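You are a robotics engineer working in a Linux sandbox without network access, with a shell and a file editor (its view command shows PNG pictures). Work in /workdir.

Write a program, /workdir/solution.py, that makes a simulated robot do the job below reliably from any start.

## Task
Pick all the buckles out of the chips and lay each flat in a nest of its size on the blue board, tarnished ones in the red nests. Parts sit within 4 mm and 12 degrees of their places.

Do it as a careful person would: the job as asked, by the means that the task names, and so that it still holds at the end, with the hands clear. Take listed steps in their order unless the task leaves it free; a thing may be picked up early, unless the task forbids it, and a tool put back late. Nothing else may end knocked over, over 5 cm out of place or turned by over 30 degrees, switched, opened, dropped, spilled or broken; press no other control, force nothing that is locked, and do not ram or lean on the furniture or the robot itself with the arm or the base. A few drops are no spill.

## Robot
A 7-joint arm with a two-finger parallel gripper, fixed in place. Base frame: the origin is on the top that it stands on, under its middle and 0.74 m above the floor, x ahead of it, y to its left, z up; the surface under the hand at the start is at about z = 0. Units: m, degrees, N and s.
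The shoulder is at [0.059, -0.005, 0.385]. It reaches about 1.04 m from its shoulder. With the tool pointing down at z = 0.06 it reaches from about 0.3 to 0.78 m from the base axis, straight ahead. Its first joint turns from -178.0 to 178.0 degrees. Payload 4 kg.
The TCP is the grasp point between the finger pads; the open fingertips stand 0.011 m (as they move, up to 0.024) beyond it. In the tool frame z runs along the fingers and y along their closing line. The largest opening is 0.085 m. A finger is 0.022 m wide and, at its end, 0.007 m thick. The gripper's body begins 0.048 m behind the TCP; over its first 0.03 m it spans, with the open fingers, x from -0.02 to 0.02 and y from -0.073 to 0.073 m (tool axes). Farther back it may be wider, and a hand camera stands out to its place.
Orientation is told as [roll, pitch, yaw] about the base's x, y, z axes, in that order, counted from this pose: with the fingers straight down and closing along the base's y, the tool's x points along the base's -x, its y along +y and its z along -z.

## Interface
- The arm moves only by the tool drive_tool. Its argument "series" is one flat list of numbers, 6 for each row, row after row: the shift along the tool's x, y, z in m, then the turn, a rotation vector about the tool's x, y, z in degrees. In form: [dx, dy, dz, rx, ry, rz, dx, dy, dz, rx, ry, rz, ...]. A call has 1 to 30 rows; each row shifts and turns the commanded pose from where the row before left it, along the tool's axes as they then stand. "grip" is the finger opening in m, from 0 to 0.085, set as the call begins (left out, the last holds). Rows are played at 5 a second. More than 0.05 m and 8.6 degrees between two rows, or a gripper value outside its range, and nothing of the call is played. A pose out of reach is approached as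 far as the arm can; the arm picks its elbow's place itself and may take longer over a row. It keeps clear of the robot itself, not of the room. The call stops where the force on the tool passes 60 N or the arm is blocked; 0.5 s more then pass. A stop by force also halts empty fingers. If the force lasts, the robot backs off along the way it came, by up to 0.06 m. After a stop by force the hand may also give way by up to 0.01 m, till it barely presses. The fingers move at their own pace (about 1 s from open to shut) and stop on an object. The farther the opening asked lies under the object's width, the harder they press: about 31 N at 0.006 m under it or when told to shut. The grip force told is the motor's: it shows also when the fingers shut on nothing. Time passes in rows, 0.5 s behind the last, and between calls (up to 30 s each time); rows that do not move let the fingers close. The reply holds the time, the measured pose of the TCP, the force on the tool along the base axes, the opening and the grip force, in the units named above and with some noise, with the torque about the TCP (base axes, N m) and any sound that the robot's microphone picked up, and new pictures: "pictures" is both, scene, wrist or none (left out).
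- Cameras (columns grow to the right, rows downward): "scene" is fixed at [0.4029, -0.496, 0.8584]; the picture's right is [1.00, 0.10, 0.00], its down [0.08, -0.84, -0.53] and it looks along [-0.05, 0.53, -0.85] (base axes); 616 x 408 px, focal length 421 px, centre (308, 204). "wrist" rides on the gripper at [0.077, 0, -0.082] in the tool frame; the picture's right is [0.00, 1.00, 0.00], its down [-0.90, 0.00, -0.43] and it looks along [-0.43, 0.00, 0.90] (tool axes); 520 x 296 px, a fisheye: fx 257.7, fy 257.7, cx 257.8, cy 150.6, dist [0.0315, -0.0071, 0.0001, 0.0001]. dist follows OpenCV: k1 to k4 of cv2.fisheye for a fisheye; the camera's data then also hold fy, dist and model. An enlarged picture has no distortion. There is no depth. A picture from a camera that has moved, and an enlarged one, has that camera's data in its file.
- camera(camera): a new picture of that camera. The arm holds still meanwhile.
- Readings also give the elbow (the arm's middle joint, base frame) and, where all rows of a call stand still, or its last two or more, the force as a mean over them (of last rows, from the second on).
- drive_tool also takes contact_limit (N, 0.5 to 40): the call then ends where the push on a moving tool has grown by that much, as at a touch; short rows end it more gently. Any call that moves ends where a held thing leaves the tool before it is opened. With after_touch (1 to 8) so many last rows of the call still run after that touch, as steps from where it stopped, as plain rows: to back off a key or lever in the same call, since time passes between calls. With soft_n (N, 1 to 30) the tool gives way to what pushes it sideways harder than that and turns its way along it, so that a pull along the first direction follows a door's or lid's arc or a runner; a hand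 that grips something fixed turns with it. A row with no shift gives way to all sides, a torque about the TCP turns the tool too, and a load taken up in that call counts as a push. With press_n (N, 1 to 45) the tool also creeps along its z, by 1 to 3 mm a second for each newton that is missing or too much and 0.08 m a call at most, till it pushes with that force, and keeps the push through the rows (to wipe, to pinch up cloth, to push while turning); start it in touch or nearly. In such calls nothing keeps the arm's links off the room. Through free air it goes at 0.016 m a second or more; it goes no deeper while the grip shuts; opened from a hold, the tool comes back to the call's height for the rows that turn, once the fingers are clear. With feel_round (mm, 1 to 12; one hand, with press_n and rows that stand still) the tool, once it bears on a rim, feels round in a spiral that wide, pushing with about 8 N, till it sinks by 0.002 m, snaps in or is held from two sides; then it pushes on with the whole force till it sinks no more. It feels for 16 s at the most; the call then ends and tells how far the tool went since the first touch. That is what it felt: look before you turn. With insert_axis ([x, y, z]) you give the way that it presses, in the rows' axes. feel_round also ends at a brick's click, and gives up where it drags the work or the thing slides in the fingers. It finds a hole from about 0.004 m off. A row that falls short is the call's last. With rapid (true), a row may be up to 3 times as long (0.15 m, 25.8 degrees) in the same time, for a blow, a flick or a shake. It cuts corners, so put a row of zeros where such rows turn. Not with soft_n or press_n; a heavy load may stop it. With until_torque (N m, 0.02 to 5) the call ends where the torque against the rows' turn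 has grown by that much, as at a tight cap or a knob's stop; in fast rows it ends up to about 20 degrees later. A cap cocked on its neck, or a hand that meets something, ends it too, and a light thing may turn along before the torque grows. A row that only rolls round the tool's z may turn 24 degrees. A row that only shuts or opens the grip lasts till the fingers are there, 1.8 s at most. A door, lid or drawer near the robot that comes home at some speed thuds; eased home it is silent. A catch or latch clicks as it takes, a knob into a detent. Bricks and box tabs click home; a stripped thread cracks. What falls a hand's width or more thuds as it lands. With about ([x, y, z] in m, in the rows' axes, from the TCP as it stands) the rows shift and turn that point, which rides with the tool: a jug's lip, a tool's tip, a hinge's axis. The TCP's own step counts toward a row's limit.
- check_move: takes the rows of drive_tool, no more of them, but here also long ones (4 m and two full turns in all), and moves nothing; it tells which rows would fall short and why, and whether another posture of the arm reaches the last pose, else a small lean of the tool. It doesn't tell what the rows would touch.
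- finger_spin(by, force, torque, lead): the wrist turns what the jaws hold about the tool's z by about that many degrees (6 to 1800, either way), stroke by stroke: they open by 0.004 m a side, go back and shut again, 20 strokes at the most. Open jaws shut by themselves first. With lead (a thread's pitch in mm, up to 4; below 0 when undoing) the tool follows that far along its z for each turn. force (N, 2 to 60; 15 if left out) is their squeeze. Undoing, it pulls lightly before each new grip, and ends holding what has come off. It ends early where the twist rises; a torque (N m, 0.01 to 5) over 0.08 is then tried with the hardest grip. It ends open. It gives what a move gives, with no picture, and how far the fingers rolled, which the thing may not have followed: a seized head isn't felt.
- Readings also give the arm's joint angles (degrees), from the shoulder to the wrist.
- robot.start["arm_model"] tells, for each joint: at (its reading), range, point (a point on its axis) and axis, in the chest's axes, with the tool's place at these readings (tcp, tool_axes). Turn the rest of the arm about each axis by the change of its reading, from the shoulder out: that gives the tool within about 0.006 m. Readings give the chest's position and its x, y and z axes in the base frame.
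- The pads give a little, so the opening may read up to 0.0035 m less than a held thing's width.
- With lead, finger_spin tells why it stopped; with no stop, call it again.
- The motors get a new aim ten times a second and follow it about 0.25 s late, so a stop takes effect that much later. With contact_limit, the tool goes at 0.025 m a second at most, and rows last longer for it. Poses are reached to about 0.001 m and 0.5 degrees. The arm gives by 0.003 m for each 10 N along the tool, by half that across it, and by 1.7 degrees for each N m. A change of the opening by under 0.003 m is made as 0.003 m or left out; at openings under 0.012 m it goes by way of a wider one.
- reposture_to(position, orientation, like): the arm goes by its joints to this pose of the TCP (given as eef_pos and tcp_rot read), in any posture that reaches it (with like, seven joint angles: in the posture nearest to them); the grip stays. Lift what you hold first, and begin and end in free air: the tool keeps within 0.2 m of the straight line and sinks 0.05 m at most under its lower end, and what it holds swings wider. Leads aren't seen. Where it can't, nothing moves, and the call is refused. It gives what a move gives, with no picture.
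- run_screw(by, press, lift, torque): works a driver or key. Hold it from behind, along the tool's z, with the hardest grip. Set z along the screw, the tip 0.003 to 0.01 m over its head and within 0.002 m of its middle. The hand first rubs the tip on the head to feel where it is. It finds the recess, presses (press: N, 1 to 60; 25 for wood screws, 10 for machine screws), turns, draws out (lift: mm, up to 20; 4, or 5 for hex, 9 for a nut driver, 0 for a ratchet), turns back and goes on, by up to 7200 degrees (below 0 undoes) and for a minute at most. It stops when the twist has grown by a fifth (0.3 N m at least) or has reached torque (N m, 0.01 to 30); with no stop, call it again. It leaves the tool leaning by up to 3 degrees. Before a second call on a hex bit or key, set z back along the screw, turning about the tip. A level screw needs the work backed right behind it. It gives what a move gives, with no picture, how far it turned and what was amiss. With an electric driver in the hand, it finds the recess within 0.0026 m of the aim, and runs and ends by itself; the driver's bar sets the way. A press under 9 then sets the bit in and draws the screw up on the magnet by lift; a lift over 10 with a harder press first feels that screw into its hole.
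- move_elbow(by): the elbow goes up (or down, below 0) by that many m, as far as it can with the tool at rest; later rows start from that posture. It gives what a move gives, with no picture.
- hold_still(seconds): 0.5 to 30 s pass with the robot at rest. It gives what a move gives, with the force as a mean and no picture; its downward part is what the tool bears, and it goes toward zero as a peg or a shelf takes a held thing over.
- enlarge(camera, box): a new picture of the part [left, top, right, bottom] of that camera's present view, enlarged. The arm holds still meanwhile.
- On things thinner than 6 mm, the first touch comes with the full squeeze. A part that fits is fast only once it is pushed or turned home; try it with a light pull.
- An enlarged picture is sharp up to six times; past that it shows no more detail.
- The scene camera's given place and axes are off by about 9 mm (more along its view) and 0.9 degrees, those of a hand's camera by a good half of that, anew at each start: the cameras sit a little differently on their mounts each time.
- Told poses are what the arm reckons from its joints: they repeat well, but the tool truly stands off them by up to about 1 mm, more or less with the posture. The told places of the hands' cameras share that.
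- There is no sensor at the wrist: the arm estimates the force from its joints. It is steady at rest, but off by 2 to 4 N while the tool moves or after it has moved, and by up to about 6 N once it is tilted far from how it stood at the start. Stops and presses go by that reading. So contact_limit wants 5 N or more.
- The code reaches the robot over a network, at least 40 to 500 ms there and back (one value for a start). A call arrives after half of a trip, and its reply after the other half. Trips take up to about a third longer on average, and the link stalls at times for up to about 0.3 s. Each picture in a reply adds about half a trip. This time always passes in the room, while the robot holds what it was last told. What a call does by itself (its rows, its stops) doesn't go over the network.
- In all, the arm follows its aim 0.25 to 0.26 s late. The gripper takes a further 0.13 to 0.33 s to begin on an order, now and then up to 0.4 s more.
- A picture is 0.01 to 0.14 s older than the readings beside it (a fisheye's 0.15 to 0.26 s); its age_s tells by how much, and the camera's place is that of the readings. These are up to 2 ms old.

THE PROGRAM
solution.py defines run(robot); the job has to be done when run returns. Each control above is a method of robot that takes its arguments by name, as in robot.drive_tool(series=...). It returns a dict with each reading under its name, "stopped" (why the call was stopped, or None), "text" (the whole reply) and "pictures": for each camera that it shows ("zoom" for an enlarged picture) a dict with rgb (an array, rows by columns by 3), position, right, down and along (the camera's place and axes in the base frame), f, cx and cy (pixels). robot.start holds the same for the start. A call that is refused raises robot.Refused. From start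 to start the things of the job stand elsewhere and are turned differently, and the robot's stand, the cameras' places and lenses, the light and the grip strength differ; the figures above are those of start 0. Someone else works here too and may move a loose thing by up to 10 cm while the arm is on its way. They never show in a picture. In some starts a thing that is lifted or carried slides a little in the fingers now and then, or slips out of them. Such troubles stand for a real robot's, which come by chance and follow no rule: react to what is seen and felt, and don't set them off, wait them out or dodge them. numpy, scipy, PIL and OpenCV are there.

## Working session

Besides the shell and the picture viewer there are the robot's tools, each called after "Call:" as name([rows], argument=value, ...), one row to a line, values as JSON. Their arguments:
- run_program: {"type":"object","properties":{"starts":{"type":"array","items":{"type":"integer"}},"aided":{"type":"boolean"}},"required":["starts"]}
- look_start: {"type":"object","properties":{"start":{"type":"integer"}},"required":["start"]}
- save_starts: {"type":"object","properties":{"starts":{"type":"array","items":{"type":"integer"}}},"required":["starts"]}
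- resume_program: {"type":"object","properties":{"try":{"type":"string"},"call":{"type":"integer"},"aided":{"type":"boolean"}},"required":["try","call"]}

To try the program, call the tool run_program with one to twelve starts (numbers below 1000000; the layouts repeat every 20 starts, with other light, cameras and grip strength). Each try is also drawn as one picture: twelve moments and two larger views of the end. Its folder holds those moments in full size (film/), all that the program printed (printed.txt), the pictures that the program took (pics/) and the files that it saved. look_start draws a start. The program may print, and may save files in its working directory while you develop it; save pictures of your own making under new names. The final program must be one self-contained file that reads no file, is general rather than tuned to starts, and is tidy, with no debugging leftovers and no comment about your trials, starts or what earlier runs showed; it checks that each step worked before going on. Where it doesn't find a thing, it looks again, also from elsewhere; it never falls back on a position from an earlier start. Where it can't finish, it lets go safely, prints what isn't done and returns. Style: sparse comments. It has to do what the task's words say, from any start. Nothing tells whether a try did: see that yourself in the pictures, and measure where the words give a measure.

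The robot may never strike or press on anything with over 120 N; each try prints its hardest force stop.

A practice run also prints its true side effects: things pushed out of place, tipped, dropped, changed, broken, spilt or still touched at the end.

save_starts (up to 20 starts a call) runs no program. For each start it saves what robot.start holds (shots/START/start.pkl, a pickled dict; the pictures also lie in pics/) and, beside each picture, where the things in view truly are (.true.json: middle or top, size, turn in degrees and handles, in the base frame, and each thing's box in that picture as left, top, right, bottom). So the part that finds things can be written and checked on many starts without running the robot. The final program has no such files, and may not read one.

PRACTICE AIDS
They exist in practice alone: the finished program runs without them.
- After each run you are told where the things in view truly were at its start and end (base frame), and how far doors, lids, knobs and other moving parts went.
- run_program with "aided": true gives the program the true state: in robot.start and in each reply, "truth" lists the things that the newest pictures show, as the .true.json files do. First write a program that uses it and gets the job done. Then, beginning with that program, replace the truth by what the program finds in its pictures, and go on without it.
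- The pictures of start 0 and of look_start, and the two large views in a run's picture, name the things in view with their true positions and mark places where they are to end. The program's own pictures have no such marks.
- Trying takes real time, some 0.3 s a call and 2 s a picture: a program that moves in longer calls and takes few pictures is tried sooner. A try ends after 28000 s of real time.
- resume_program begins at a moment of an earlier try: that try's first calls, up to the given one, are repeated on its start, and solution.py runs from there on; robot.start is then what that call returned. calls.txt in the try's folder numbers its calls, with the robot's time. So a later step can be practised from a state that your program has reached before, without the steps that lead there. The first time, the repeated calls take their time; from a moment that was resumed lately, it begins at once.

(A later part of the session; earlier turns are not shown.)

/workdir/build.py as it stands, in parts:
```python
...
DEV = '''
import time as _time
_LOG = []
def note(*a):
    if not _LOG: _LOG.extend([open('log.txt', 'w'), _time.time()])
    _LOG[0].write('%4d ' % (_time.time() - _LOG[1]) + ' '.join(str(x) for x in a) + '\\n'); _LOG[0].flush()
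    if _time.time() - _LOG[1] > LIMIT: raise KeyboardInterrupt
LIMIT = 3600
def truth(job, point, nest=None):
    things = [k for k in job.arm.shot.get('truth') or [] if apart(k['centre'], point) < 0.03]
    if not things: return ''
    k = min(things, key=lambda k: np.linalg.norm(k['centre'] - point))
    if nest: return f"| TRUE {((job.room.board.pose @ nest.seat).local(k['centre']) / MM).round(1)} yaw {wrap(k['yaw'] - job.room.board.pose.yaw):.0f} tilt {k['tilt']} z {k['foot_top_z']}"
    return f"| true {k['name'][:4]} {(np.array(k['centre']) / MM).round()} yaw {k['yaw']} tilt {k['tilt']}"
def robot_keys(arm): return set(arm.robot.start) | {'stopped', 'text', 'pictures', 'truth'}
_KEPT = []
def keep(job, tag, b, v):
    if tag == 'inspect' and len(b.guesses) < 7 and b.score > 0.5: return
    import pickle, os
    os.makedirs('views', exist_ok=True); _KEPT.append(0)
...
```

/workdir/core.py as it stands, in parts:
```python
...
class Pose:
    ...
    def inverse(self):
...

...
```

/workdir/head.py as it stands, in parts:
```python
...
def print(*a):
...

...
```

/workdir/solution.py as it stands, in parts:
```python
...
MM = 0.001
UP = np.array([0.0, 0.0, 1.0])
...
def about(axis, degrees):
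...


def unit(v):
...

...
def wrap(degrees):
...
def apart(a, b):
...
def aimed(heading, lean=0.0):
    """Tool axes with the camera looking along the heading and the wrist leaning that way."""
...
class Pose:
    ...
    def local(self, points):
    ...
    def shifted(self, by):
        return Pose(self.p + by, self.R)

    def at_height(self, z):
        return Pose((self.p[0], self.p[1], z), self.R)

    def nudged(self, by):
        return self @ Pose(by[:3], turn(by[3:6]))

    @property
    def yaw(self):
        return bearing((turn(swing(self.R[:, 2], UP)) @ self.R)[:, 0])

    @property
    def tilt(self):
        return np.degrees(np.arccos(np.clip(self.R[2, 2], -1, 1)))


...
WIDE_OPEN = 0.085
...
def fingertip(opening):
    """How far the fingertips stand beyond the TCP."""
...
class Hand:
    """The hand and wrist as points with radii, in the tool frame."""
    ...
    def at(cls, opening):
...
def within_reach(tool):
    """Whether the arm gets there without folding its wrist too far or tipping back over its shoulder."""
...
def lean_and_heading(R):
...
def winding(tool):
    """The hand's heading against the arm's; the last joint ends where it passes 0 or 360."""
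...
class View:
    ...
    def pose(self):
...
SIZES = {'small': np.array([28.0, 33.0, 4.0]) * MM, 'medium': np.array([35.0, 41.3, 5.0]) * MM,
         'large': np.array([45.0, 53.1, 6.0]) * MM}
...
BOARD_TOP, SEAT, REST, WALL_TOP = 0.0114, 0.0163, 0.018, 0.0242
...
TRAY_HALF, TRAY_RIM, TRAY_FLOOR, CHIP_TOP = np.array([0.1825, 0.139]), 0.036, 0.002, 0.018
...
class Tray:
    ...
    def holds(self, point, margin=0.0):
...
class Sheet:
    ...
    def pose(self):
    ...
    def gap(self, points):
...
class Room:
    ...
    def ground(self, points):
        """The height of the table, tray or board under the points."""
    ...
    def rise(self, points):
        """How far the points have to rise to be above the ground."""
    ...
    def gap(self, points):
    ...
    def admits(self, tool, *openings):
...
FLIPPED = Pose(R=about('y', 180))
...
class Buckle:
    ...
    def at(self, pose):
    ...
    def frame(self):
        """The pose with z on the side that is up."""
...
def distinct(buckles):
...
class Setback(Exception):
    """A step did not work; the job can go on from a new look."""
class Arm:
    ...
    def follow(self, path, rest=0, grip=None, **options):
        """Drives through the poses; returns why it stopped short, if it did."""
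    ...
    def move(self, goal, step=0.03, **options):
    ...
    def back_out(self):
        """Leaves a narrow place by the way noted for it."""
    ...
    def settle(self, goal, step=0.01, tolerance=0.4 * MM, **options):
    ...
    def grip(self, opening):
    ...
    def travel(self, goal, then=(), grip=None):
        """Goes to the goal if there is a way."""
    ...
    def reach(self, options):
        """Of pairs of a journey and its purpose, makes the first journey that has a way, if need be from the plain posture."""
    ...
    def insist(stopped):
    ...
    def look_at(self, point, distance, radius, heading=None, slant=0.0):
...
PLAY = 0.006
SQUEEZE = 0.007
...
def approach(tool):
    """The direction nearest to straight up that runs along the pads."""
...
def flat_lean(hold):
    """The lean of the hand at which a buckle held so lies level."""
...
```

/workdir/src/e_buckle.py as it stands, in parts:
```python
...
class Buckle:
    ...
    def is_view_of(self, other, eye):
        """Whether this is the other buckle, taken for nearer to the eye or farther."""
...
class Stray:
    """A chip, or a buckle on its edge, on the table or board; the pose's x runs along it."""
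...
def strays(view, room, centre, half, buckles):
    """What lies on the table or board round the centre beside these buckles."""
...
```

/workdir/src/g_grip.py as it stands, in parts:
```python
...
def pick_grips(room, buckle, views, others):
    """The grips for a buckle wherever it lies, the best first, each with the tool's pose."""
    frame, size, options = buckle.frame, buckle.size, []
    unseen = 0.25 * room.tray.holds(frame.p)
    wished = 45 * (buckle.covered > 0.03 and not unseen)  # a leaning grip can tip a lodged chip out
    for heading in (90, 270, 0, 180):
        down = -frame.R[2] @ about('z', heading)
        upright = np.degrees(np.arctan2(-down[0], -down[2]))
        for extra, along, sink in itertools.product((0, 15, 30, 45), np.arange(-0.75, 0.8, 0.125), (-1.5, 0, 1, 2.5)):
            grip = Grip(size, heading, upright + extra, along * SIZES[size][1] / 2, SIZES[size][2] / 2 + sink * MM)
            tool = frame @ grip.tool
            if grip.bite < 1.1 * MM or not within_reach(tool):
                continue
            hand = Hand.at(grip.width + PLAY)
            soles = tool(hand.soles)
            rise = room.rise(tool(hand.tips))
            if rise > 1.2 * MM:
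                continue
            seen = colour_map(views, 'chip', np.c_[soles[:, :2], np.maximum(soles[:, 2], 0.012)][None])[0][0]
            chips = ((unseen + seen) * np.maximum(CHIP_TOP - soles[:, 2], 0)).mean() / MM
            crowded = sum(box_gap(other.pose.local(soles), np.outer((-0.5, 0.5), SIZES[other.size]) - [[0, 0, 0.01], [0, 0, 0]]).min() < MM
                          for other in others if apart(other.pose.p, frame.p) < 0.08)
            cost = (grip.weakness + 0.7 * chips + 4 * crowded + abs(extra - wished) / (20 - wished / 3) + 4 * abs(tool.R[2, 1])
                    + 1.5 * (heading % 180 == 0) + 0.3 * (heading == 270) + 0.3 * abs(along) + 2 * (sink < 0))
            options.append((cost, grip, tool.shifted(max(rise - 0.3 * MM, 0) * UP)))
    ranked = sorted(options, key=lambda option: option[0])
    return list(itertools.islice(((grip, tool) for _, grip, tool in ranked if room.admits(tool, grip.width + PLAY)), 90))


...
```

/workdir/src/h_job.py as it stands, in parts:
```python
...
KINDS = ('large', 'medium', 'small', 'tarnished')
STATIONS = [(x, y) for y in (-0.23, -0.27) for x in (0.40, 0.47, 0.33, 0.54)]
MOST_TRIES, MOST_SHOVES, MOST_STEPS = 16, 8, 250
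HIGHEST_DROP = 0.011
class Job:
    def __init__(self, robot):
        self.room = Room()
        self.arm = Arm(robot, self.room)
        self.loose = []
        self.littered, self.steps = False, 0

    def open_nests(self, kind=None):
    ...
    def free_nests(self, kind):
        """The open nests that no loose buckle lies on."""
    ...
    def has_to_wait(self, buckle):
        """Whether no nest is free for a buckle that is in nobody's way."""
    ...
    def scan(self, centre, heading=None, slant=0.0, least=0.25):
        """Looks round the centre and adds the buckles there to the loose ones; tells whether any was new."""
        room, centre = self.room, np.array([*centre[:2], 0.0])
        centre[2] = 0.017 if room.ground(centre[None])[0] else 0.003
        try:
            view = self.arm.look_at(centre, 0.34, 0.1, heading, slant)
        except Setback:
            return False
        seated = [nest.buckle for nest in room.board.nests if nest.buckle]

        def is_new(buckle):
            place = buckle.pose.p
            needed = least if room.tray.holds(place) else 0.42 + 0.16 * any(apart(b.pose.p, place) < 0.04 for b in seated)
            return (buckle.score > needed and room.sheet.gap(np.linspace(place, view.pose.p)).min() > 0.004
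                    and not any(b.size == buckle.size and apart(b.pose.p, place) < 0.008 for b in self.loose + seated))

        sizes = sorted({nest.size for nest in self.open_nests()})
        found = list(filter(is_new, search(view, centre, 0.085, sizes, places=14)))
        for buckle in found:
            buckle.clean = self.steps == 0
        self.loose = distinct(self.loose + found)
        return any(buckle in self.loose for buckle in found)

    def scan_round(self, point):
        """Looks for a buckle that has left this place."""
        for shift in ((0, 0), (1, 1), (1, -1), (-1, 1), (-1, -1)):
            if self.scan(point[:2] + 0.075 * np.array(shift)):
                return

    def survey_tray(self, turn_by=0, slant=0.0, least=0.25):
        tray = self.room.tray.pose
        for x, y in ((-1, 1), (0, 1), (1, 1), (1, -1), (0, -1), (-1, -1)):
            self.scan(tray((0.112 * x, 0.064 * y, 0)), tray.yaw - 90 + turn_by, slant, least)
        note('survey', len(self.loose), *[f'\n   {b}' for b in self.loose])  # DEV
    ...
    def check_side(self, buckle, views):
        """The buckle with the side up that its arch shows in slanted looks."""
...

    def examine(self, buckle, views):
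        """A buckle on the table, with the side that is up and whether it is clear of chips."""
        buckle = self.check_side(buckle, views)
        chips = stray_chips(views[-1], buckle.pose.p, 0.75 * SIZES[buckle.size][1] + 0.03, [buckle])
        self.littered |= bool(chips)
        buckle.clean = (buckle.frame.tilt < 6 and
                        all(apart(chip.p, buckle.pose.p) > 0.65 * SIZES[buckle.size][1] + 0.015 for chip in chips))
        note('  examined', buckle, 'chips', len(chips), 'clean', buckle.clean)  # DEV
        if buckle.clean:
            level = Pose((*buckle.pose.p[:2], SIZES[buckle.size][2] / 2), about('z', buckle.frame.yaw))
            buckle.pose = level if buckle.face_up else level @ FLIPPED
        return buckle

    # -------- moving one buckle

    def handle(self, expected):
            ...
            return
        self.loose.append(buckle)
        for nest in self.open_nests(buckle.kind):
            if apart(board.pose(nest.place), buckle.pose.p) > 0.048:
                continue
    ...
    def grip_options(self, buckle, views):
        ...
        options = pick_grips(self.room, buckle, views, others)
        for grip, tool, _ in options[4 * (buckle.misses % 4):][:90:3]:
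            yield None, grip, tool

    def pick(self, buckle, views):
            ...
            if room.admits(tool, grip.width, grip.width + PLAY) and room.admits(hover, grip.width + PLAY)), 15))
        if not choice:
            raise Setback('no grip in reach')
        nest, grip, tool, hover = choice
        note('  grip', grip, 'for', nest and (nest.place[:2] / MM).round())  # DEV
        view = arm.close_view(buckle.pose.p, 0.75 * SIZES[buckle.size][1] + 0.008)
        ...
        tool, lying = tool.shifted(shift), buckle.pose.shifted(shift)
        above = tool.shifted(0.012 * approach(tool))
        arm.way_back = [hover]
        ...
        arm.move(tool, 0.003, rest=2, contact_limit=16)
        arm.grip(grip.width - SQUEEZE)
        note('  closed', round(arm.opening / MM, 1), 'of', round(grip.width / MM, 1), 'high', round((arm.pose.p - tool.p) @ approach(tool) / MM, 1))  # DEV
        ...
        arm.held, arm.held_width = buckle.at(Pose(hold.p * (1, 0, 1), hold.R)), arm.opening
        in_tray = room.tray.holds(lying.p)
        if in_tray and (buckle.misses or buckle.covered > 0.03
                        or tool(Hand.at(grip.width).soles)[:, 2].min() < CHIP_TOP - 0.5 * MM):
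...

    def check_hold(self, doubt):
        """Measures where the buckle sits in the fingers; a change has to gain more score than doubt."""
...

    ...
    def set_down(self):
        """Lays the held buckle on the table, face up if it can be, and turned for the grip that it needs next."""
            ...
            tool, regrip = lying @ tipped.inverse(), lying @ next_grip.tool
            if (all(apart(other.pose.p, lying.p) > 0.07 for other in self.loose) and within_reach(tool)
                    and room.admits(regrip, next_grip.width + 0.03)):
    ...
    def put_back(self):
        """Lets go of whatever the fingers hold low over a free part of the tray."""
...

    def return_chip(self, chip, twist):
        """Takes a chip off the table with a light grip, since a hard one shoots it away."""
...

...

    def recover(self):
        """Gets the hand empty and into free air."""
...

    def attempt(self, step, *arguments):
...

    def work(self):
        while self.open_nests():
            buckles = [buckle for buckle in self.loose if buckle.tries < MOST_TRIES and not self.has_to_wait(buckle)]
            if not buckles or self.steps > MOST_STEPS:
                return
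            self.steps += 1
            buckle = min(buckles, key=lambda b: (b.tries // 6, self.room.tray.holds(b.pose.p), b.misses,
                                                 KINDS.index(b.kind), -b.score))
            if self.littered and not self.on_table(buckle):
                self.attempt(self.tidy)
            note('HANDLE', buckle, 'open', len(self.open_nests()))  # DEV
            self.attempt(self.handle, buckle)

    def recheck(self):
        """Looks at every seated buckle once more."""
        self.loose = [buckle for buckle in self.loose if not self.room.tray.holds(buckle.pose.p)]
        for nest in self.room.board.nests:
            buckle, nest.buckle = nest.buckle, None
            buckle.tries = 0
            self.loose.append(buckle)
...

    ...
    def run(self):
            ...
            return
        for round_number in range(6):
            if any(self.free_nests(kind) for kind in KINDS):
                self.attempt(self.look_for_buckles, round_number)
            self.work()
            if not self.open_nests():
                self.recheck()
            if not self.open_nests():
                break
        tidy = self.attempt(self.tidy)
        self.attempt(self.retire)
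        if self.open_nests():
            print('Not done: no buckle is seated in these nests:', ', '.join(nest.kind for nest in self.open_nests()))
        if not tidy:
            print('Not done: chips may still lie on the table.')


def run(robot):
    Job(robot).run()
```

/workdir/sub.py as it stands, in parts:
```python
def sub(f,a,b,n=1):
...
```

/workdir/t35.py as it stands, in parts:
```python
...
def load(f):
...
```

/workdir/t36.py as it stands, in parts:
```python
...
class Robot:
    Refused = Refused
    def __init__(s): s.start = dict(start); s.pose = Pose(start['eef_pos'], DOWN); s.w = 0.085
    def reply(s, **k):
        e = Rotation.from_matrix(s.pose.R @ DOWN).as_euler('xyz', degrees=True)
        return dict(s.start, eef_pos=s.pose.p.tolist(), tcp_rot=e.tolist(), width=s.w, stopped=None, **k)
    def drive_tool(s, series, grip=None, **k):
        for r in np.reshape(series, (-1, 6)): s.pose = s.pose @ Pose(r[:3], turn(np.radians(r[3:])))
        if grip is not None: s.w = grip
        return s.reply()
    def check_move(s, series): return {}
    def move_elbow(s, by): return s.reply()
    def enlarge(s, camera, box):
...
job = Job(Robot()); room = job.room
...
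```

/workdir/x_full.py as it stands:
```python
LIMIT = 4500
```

```bash
cd /workdir && cat > e3.py <<'EOF'
from sub import sub
P='/workdir/src/h_job.py'
def cut(a,b,new):
    s=open(P).read(); i=s.index(a); j=s.index(b,i); open(P,'w').write(s[:i]+new+s[j:])
sub('h','MOST_TRIES, MOST_SHOVES, MOST_STEPS = 16, 8, 250','MOST_TRIES, MOST_SHOVES, MOST_PICKUPS, MOST_STEPS = 16, 12, 8, 300')
sub('h','''        self.loose = []
        self.littered, self.steps = False, 0
''','''        self.loose, self.strays, self.pickups = [], [], []
        self.steps = 0

    @property
    def seated(self):
        return [nest.buckle for nest in self.room.board.nests if nest.buckle]
''')
sub('h','''        seated = [nest.buckle for nest in room.board.nests if nest.buckle]

''','''        seated = self.seated

''')
sub('h','''                    and not any(b.size == buckle.size and apart(b.pose.p, place) < 0.008 for b in self.loose + seated))
''','''                    and not any(b.size == buckle.size and apart(b.pose.p, place) < 0.008 for b in self.loose + seated)
                    and not any(buckle.is_view_of(b, view.pose.p) for b in seated))
''')
sub('h','''        self.loose = distinct(self.loose + found)
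        return any(buckle in self.loose for buckle in found)
''','''        self.loose = distinct(self.loose + found)
        if self.steps:
            self.watch(view, centre, 0.1)
        return any(buckle in self.loose for buckle in found)

    def watch(self, view, centre, half):
        """Notes and returns what lies about on the table or board."""
        things = [thing for thing in strays(view, self.room, centre, half, self.loose + self.seated)
                  if self.room.sheet.gap(thing.pose.p[None])[0] > 0.025]
        self.strays = [old for old in self.strays if all(apart(old.pose.p, new.pose.p) > 0.015 for new in things)] + things
        if things: note('  STRAYS', things); keep(self, 'stray', Buckle('small', things[0].pose), view)  # DEV
        return things
''')
cut('''    def examine(self''','''    # -------- moving one buckle''','''    def examine(self, buckle, views):
        """A buckle on the table, with the side that is up and whether it is clear of chips."""
        buckle, length = self.check_side(buckle, views), SIZES[buckle.size][1]
        things = self.watch(views[-1], buckle.pose.p, 0.75 * length + 0.03)
        buckle.clean = (buckle.frame.tilt < 6 and not buckle.laden
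                        and all(apart(thing.pose.p, buckle.pose.p) > 0.65 * length + 0.015 for thing in things))
        note('  examined', buckle, 'things', len(things), 'clean', buckle.clean)  # DEV
        if buckle.clean:
            level = Pose((*buckle.pose.p[:2], SIZES[buckle.size][2] / 2), about('z', buckle.frame.yaw))
            buckle.pose = level if buckle.face_up else level @ FLIPPED
        return buckle

''')
sub('e','''    @property
    def face_up(self):''','''    @property
    def laden(self):
        return self.covered > 0.03

    @property
    def face_up(self):''')
sub('g','wished = 45 * (buckle.covered > 0.03 and not unseen)','wished = 45 * (buckle.laden and not unseen)')
sub('h','''            return
        self.loose.append(buckle)
        for nest in self.open_nests(buckle.kind):''','''            return
        if any(buckle.is_view_of(other, views[-1].pose.p) for other in self.seated):
            return
        self.loose.append(buckle)
        for nest in self.open_nests(buckle.kind):''')
sub('h','''        for grip, tool, _ in options[4 * (buckle.misses % 4):][:90:3]:
            yield None, grip, tool
''','''        skip = 4 * (buckle.misses % 4)
        yield from ((None, grip, tool) for grip, tool in (options[skip:] + options[:skip])[::3])
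''')
sub('h','''        if not choice:
            raise Setback('no grip in reach')
''','''        if not choice:
            self.drag(buckle)
            raise Setback('no grip in reach')
''')
cut('''        above = tool.shifted(0.012 * approach(tool))''','''        arm.grip(grip.width - SQUEEZE)''','''        in_tray, up = room.tray.holds(lying.p), approach(tool)
        arm.way_back = [hover]
        arm.follow([], rest=1, grip=grip.width + PLAY)
        arm.insist(arm.settle(tool.shifted(0.012 * up), contact_limit=15) if not in_tray else
                   arm.settle(tool.shifted(0.02 * up), contact_limit=15))
        arm.move(tool, 0.003, rest=2, contact_limit=16)
        for _ in range(2 * in_tray):
            if (arm.pose.p - tool.p) @ up > max(1.5 * MM, grip.bite - 2 * MM):
                note('  sweep', round((arm.pose.p - tool.p) @ up / MM, 1))  # DEV
                self.sweep_aside(tool, grip)
                buckle.clean = False
''')
sub('h','''        arm.insist(arm.settle(tool.shifted(0.012 * up), contact_limit=15) if not in_tray else
                   arm.settle(tool.shifted(0.02 * up), contact_limit=15))
''','''        arm.insist(arm.settle(tool.shifted((0.02 if in_tray else 0.012) * up), contact_limit=15))
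''')
cut('''        in_tray = room.tray.holds(lying.p)
        if in_tray and (buckle.misses''','''    def check_hold''','''        sunken = in_tray and (buckle.misses or tool(Hand.at(grip.width).soles)[:, 2].min() < CHIP_TOP - 0.5 * MM)
        arm.held.clean = buckle.clean and not sunken and not buckle.laden
        arm.back_out()
        if buckle.laden or in_tray:
            if not arm.held.clean:
                self.shed()
            self.check_hold(0.15)
        return nest

    def sweep_aside(self, tool, grip):
        """Opens the shut fingers just above a sunken buckle, which sweeps the chips from its sides, and goes down again."""
        arm, room, up = self.arm, self.room, approach(tool)
        over = tool.shifted((grip.sink + SIZES[grip.size][2] / 2 + fingertip(0) - fingertip(grip.width) + MM) * up)
        wide = [width for width in grip.width + np.array([0.011, 0.016, 0.022])
                if room.admits(over, width) and room.rise(over(Hand.at(width).tips)) < 0]
        arm.insist(arm.move(tool.shifted(0.03 * up), 0.012))
        arm.grip(0)
        arm.move(over, 0.003, rest=1, contact_limit=8)
        note('    over', round((arm.pose.p - over.p) @ up / MM, 1), np.round(np.array(wide) / MM))  # DEV
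        arm.grip(max(wide, default=grip.width + PLAY))
        arm.grip(grip.width + PLAY)
        arm.move(tool, 0.003, rest=2, contact_limit=16)

    def drag(self, buckle):
        """Draws a buckle that no grip reaches toward open ground with the shut fingers."""
        arm, room, place = self.arm, self.room, buckle.pose.p
        if room.board.height(place[None])[0]:
            return
        toward = room.tray.pose.p if room.tray.holds(place) else room.board.pose((*STATIONS[0], 0))
        inward = unit((toward - place) * (1, 1, 0))
        for shift, turn_by in itertools.product((0, 0.006, 0.012), range(0, 360, 90)):
            tool = Pose(place + shift * inward + fingertip(0) * UP, aimed(room.tray.pose.yaw + turn_by))
            hover = tool.shifted(0.035 * UP)
            if (room.rise(tool(Hand.at(0).tips)) < 0 and room.admits(tool, 0) and room.admits(tool.shifted(0.02 * inward), 0)
                    and arm.travel(hover, [tool], 0)):
                note('  DRAG')  # DEV
                arm.move(tool, 0.003, contact_limit=8)
                arm.move(arm.pose.shifted(0.02 * inward), 0.004, contact_limit=12)
                arm.way_back, buckle.clean = [arm.pose.at_height(hover.p[2])], False
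                buckle.pose = buckle.pose.shifted(0.01 * inward)
                return

    def shed(self):
        """Tips the held buckle over the tray and shakes it, so that chips on it fall back."""
        arm, room = self.arm, self.room
        heading, centre = lean_and_heading(arm.pose.R)[1], arm.pose(arm.held.pose.p)
        inside = room.tray.pose(room.tray.pose.local(centre).clip((-0.11, -0.07, 0.05), (0.11, 0.07, 0.05)))
        leans = (-45, -30, 62) if wrap(2 * flat_lean(arm.held.pose)) > 16 else (62, 55, -45)
        for lean, turn_by in itertools.product(leans, (0, 45, -45, 90, -90, 135, -135, 180)):
            R = aimed(heading + turn_by, lean)
            tipped = Pose(inside - R @ arm.held.pose.p, R)
            if (abs(R[2] @ arm.held.pose.R[:, 2]) < 0.8 and room.admits(tipped, arm.opening)
                    and 10 < winding(tipped) < 350 and arm.travel(tipped)):
                note('  shed', lean, round(flat_lean(arm.held.pose)))  # DEV
                arm.insist(arm.follow([tipped.shifted(s * 0.006 * R[:, 0]) for s in (1, -1, 1, -1, 0)], rest=2))
                return

''')
sub('h','for other in self.loose) and within_reach(tool)','for other in self.loose + self.strays) and within_reach(tool)')
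cut('''    def return_chip(self''','''    def recover(self)''','''    def take_up(self, thing, twist):
        """Closes on a stray thing step by step, since a hard grip shoots a chip away; tells whether it came along."""
        arm, room = self.arm, self.room
        opening, narrow = (0.03, 0.01) if thing.is_chip else (min(thing.length + 0.016, WIDE_OPEN), thing.length - 0.008)
        tips, options = np.vstack([Hand.at(opening).tips, Hand.at(narrow).tips]), []
        for turn_by, shift in itertools.product(range(0, 360, 15), (0, -0.005, 0.005)):
            R = aimed(thing.pose.yaw + twist + turn_by)
            tool = Pose(thing.pose.p + shift * R[:, 0], R)
            tool = tool.shifted((room.rise(tool(tips)) + 1.2 * MM) * UP)
            if room.admits(tool, opening) and 15 < winding(tool) < 345:
                cost = abs(wrap(2 * turn_by)) / (40 if thing.is_chip else 3) + tool.p[2] / MM + abs(shift) / 0.004
                options.append((cost, len(options), tool, tool.shifted(0.06 * UP)))
        way = arm.reach(((hover, [tool], opening), (hover, tool)) for _, _, tool, hover in sorted(options)[:4])
        if not way:
            return False
        arm.way_back = [way[0]]
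        arm.move(way[1], 0.005, rest=2, contact_limit=10)
        for step in np.arange(0.002, opening - 0.008, 0.0034)[::-1]:
            arm.grip(step)
            if arm.reply['grip_force'] > 1.5:
                break
        note('  take up', thing, 'asked', round(step / MM, 1), 'width', round(arm.opening / MM, 1), arm.reply['grip_force'], 'high', round((arm.pose.p - way[1].p)[2] / MM, 1))  # DEV
        if arm.opening > 0.025:
            self.hold_upright(thing)
        arm.back_out()
        note('  lifted', round(arm.opening / MM, 1), arm.reply['grip_force'])  # DEV
        return arm.reply['grip_force'] > 1

    def hold_upright(self, thing):
        """Squeezes a buckle that stands on its edge; the opening tells its size and which way it stands."""
        arm = self.arm
        arm.grip(arm.opening - SQUEEZE)
        size, axis = min(itertools.product(SIZES, (0, 1)), key=lambda pair: abs(SIZES[pair[0]][pair[1]] - arm.opening))
        height = self.room.ground(thing.pose.p[None])[0] + SIZES[size][1 - axis] / 2
        arm.held = Buckle(size, Pose((0, 0, arm.pose.p[2] - height), about('y', 90) @ about('z', 90 - 90 * axis)))
        arm.held.score, arm.held_width = 0.5, arm.opening

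    def clear_away(self, expected):
        """Looks closely at something that lies where nothing should, and puts it where it belongs."""
        arm, place = self.arm, expected.pose.p
        self.strays.remove(expected)
        tries = self.pickups_at(place)
        self.pickups.append(place)
        things = self.watch(arm.look_at(place, 0.16, 0.06), place, 0.055)
        thing = min(things, key=lambda thing: apart(thing.pose.p, place), default=None)
        if not thing or apart(thing.pose.p, place) > 0.025 or (not thing.is_chip and self.open_nests() and self.scan(place)):
            self.pickups.pop()
        elif self.take_up(thing, (0, 90, 0, 45)[tries % 4] if thing.is_chip else 90):
            self.pickups = [other for other in self.pickups if other is not place] + [place] * (tries < 0)
            if arm.held:
                self.set_down()
            else:
                self.put_back()

    def pickups_at(self, place):
        return sum(apart(place, other) < 0.02 for other in self.pickups)

    def look_round(self):
        """Looks over the board and the table beside the tray for things that have dropped there."""
        board, tray = self.room.board.pose, self.room.tray.pose
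        places = [board((x, 0, SEAT)) for x in (-0.06, 0.07)] + [board((x, -0.25, 0)) for x in (0.25, 0.5)]
        for place in places + [tray((0.13 * x, 0.1 * y, 0)) for x, y in ((1, -1), (1, 1), (-1, 1), (-1, -1))]:
            with contextlib.suppress(Setback):
                self.watch(self.arm.look_at(place, 0.32, 0.15), place, 0.14)

''')
sub('h','''            self.pickups = [other for other in self.pickups if other is not place] + [place] * (tries < 0)
''','')
cut('''    def work(self):''','''    def recheck''','''    def work(self):
        """Deals with buckles outside the tray first, then with strays, then with the next buckle in the tray."""
        while self.steps < MOST_STEPS:
            buckles = [buckle for buckle in self.loose if buckle.tries < MOST_TRIES and not self.has_to_wait(buckle)]
            buckle = min(buckles, default=None, key=lambda b: (b.tries // 6, self.room.tray.holds(b.pose.p), b.misses,
                                                               KINDS.index(b.kind), -b.score))
            things = [thing for thing in self.strays if self.pickups_at(thing.pose.p) < MOST_PICKUPS]
            if things and (not buckle or self.room.tray.holds(buckle.pose.p)):
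                note('CLEAR', things[0])  # DEV
                self.steps += 1
                self.attempt(self.clear_away, things[0])
            elif buckle and self.open_nests():
                note('HANDLE', buckle, 'open', len(self.open_nests()))  # DEV
                self.steps += 1
                self.attempt(self.handle, buckle)
            else:
                return

''')
cut('''        for round_number in range(6):''','''def run(robot)''','''        for round_number in range(6):
            if any(self.free_nests(kind) for kind in KINDS):
                self.attempt(self.look_for_buckles, round_number)
            self.work()
            self.attempt(self.look_round)
            self.work()
            if not self.open_nests():
                self.recheck()
            if not self.open_nests():
                break
        self.attempt(self.retire)
        if self.open_nests():
            print('Not done: no buckle is seated in these nests:', ', '.join(nest.kind for nest in self.open_nests()))
        if self.strays:
            print('Not done: something may still lie beside the tray, at', *(thing.pose.p[:2].round(3) for thing in self.strays))


''')
EOF
python3 e3.py && python3 build.py x_full.py && grep -n "littered\|stray_chips\|tidy" src/*.py; python3 -m pyflakes solution.py 2>/dev/null | head
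```

```text
(no output)
```

```bash
cd /workdir && cat > e4.py <<'EOF'
from sub import sub
P='/workdir/src/h_job.py'
def cut(a,b,new):
    s=open(P).read(); i=s.index(a); j=s.index(b,i); open(P,'w').write(s[:i]+new+s[j:])
cut('''        opening, narrow = (0.03''','''            R = aimed(thing.pose.yaw''','''        opening, options = 0.03 if thing.is_chip else min(thing.length + 0.016, WIDE_OPEN), []
        tips = np.vstack([Hand.at(width).tips for width in np.arange(opening, 0, -0.012)])
        for turn_by, shift in itertools.product(range(0, 360, 15), (0, -0.004, 0.004, -0.008, 0.008)):
''')
sub('h','abs(shift) / 0.004','(shift / 0.004) ** 2')
cut('''        tries = self.pickups_at(place)''','''    def pickups_at''','''        twist = (0, 90, 0, 45)[self.pickups_at(place) % 4]
        self.pickups.append(place)
        things = self.watch(arm.look_at(place, 0.16, 0.06), place, 0.055)
        if not things:
            self.pickups = [other for other in self.pickups if apart(other, place) > 0.02]
            return
        thing = min(things, key=lambda thing: apart(thing.pose.p, place))
        if not thing.is_chip and self.open_nests() and self.scan(thing.pose.p):
            return
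        if self.take_up(thing, twist if thing.is_chip else 90):
            if arm.held:
                self.set_down()
            else:
                self.put_back()

''')
sub('h','''            hover = tool.shifted(0.035 * UP)
            if (room.rise(tool(Hand.at(0).tips)) < 0 and room.admits(tool, 0) and room.admits(tool.shifted(0.02 * inward), 0)
                    and arm.travel(hover, [tool], 0)):''','''            hover, way = tool.shifted(0.035 * UP), [tool, tool.shifted(0.02 * inward)]
            if all(room.rise(pose(Hand.at(0).tips)) < 0 and room.admits(pose, 0) for pose in way) and arm.travel(hover, way, 0):''')
EOF
python3 e4.py && python3 - <<'EOF'
s=open('/workdir/t36.py').read()
s=s.replace("    def move_elbow(s, by)","    def hold_still(s, seconds): return s.reply()\n    def move_elbow(s, by)")
s=s.replace("s.w = grip\n","s.w = max(grip, s.block)\n").replace("    Refused = Refused\n","    Refused = Refused; block = 0\n").replace("width=s.w,","width=s.w, grip_force=5.0*(s.w<=s.block),")
s+='''
import time
R = job.arm.robot; job.loose = []; job.steps = 1
for blk, L, chip in ((0.009, 0.014, 1), (0.033, 0.036, 0)):
    t0 = time.time(); R.block = blk
    th = Stray(np.random.rand(300, 3) * (L, 0.006, 0) + room.board.pose((0.4, -0.23, 0.004)), chip)
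    print(th, job.take_up(th, 0 if chip else 90), job.arm.held, time.time() - t0)
    job.set_down() if job.arm.held else job.put_back()
    print(job.loose)
R.block = 0; job.strays = [th]; job.clear_away(th); job.look_round(); print(job.strays)
b = Buckle('small', room.tray.pose @ Pose((0.15, 0.1, 0.008))); job.loose = [b]; job.drag(b); job.recover(); print(b)
v = job.arm.look_at(b.pose.p, 0.15, 0.04); b.covered = 0.1
g, tool = pick_grips(room, b, [v], [])[0]; job.arm.travel(tool.shifted(0.035 * UP), grip=0.03); job.sweep_aside(tool, g); job.arm.move(tool.shifted(0.04 * UP))
job.arm.held = b.at(tool.inverse() @ b.pose); job.shed(); job.arm.held = None
b.score = -1; R.block = 0.028
job.attempt(job.pick, b, [v])
print(os.popen('grep -v "    at" log.txt | tail -22 | cut -c1-150').read())
'''
open('/workdir/t36.py','w').write(s)
EOF
python3 build.py x_full.py && time python3 t36.py
```

```text
True 7
[<small [-22.3 172.   20. ] yaw 0.0 tilt 0.0 s 0.00 c 0.00 b 0.00>] 1
True 7
[<small [ 49.9 172.   20. ] yaw 0.0 tilt 0.0 s 0.00 c 0.00 b 0.00>] 1
<small [399.9  -0.1   1.9] yaw 1.6 tilt 1.0 s -0.01 c 0.04 b -0.10>
['008.pkl', '002.pkl', '004.pkl', '003.pkl', '005.pkl', '007.pkl', '001.pkl', '006.pkl']
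<stray [493.  39.   4.] 14x6 chip True> True None 0.20443010330200195
[]
<stray [504.  39.   4.] 36x6 chip False> True <small [ 0.   0.  11.9] yaw 0.0 tilt 90.0 s 0.50 c 0.00 b 0.00> 0.22673320770263672
[<small [626.  36.   2.] yaw 135.0 tilt 0.0 s 0.50 c 0.00 b 0.00>]
[<stray [-27. 230.  20.] 15x6 chip True>, <stray [-19. 238.  20.] 23x9 chip True>, <stray [ 65. 246.  20.] 11x6 chip True>, <stray [ 62. 293.  20.] 8x8 chip True>, <stray [ 66. 342.  20.] 16x14 chip True>, <stray [ 33. 373.  20.] 15x12 chip True>, <stray [151. 165.  20.] 15x11 chip True>, <stray [147. 180.  20.] 10x5 chip True>, <stray [ 95. 221.  20.] 8x6 chip True>, <stray [ 85. 266.  20.] 18x13 chip True>, <stray [ 66. 263.  20.] 13x9 chip True>, <stray [260. 264.  20.] 7x6 chip True>, <stray [171. 327.  20.] 16x12 chip True>, <stray [204. 350.  20.] 8x8 chip True>, <stray [403. -40.   4.] 16x13 chip True>, <stray [357. -23.   4.] 12x4 chip True>, <stray [313.  55.   4.] 12x5 chip True>, <stray [589.  67.   4.] 10x4 chip True>, <stray [652. 205.   4.] 19x4 chip True>, <stray [644. 427.   4.] 11x6 chip True>, <stray [579. 463.   4.] 7x6 chip True>, <stray [261. 321.   4.] 8x5 chip True>, <stray [277. 121.   4.] 9x5 chip True>, <stray [286. 123.   4.] 9x4 chip True>, <stray [225. 184.   4.] 10x6 chip True>]
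<small [597.7 366.5   8. ] yaw 0.0 tilt 0.0 s 0.00 c 0.00 b 0.00>
  14 grips for small [-108.  -42.] [(1.9, <grip h 90 lean 50 along -2.1 sink 2.0 bite 2.5 span 5.0>)]
  16 grips for small [-36. -42.] [(2.0, <grip h 90 lean 40 along 2.1 sink 2.0 bite 2.4 span 5.0>)]
  17 grips for small [ 36. -42.] [(2.0, <grip h 90 lean 40 along 2.1 sink 2.0 bite 2.4 span 5.0>)]
  19 grips for small [108. -42.] [(1.9, <grip h 90 lean 35 along 0.0 sink 2.0 bite 2.5 span 5.0>)]
  19   set down excess -28 flat lean 90
  19   STRAYS [<stray [-27. 230.  20.] 15x6 chip True>, <stray [-19. 238.  20.] 23x9 chip True>, <stray [ 65. 246.  20.] 11x6 chip True>, <stray [ 62.
  20   STRAYS [<stray [151. 165.  20.] 15x11 chip True>, <stray [147. 180.  20.] 10x5 chip True>, <stray [ 95. 221.  20.] 8x6 chip True>, <stray [ 85.
  20   STRAYS [<stray [403. -40.   4.] 16x13 chip True>, <stray [357. -23.   4.] 12x4 chip True>, <stray [313.  55.   4.] 12x5 chip True>]
  20   STRAYS [<stray [589.  67.   4.] 10x4 chip True>]
  20   STRAYS [<stray [652. 205.   4.] 19x4 chip True>]
  20   STRAYS [<stray [644. 427.   4.] 11x6 chip True>, <stray [579. 463.   4.] 7x6 chip True>]
  21   STRAYS [<stray [261. 321.   4.] 8x5 chip True>]
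  21   STRAYS [<stray [277. 121.   4.] 9x5 chip True>, <stray [286. 123.   4.] 9x4 chip True>, <stray [225. 184.   4.] 10x6 chip True>]
  21   DRAG
  22     over 0.0 [39. 44.]
  22   shed 62 0
  22   grip <grip h 90 lean 0 along -2.1 sink 2.0 bite 3.5 span 21.3> for None
  22   again <small [597.7 366.    8.2] yaw 0.1 tilt 1.0 s -0.05 c 0.04 b -0.09>
  22   closed 28.0 of 28.0 high -0.0
  23   shed 62 0
  23   held <small [568.2 341.2  55.2] yaw 89.2 tilt 70.9 s 0.02 c 0.04 b -0.10> was -0.01 change [-0.8 -5.6  0.5] [-8.8  3.5  1.4] 
  23 SETBACK no buckle shows in the fingers

real	0m23.802s
user	0m23.628s
sys	0m0.248s
```

```bash
cd /workdir && python3 - <<'EOF'
import json,glob,collections
c=collections.Counter()
for f in glob.glob('shots/*/pics/*scene.true.json')+glob.glob('shots/*/*scene.true.json'):
    d=json.load(open(f)); L=d if isinstance(d,list) else d.get('things',d)
    for k in L: c[k['name']]+=1
print(c)
EOF
ls runs/020_start82; grep -h "tray aligned\|board at" runs/020_start8[0-3]/log.txt; cat runs/020_start86/printed.txt | head
```

```text
Counter({'small buckle': 120, 'medium buckle': 80, 'large buckle': 80, 'tarnished buckle': 40})
calls.txt
film
film.png
log.txt
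pics
printed.txt
solution.py
views
  52 board at [0.1779 0.1991 0.    ] -44.67
  68 tray aligned [ 0.4446 -0.0594  0.    ] -45.0
  44 board at [0.2478 0.1993 0.    ] -44.89
  65 tray aligned [ 0.5123 -0.0575  0.    ] -45.0
  52 board at [0.1422 0.3045 0.    ] -44.98
  66 tray aligned [0.4083 0.0474 0.    ] -45.0
  38 board at [0.0856 0.2655 0.    ] 0.02
  60 tray aligned [0.456 0.271 0.   ] 0.0
Not done: no buckle is seated in these nests: small, tarnished, medium
```

```bash
cd /workdir && nproc && free -g | head -2 && sed -i 's/        if self.steps:\n            self.watch/XX/' src/h_job.py && python3 - <<'EOF'
from sub import sub
sub('h','''        if self.steps:
            self.watch(view, centre, 0.1)
''','''        self.watch(view, centre, 0.1)
''')
EOF
echo "LIMIT = 5000" > x_full.py && python3 build.py x_full.py && rm -rf src_021 && cp -r src src_021 && for s in 80 81 82 83 86 89 96 97; do tail -1 runs/020_start$s/log.txt | cut -c1-5; done
```

```text
2
               total        used        free      shared  buff/cache   available
Mem:               3           0           3           0           0           3
3088 
2687 
2643 
2502 
3863 
3381 
2491 
3929 
```

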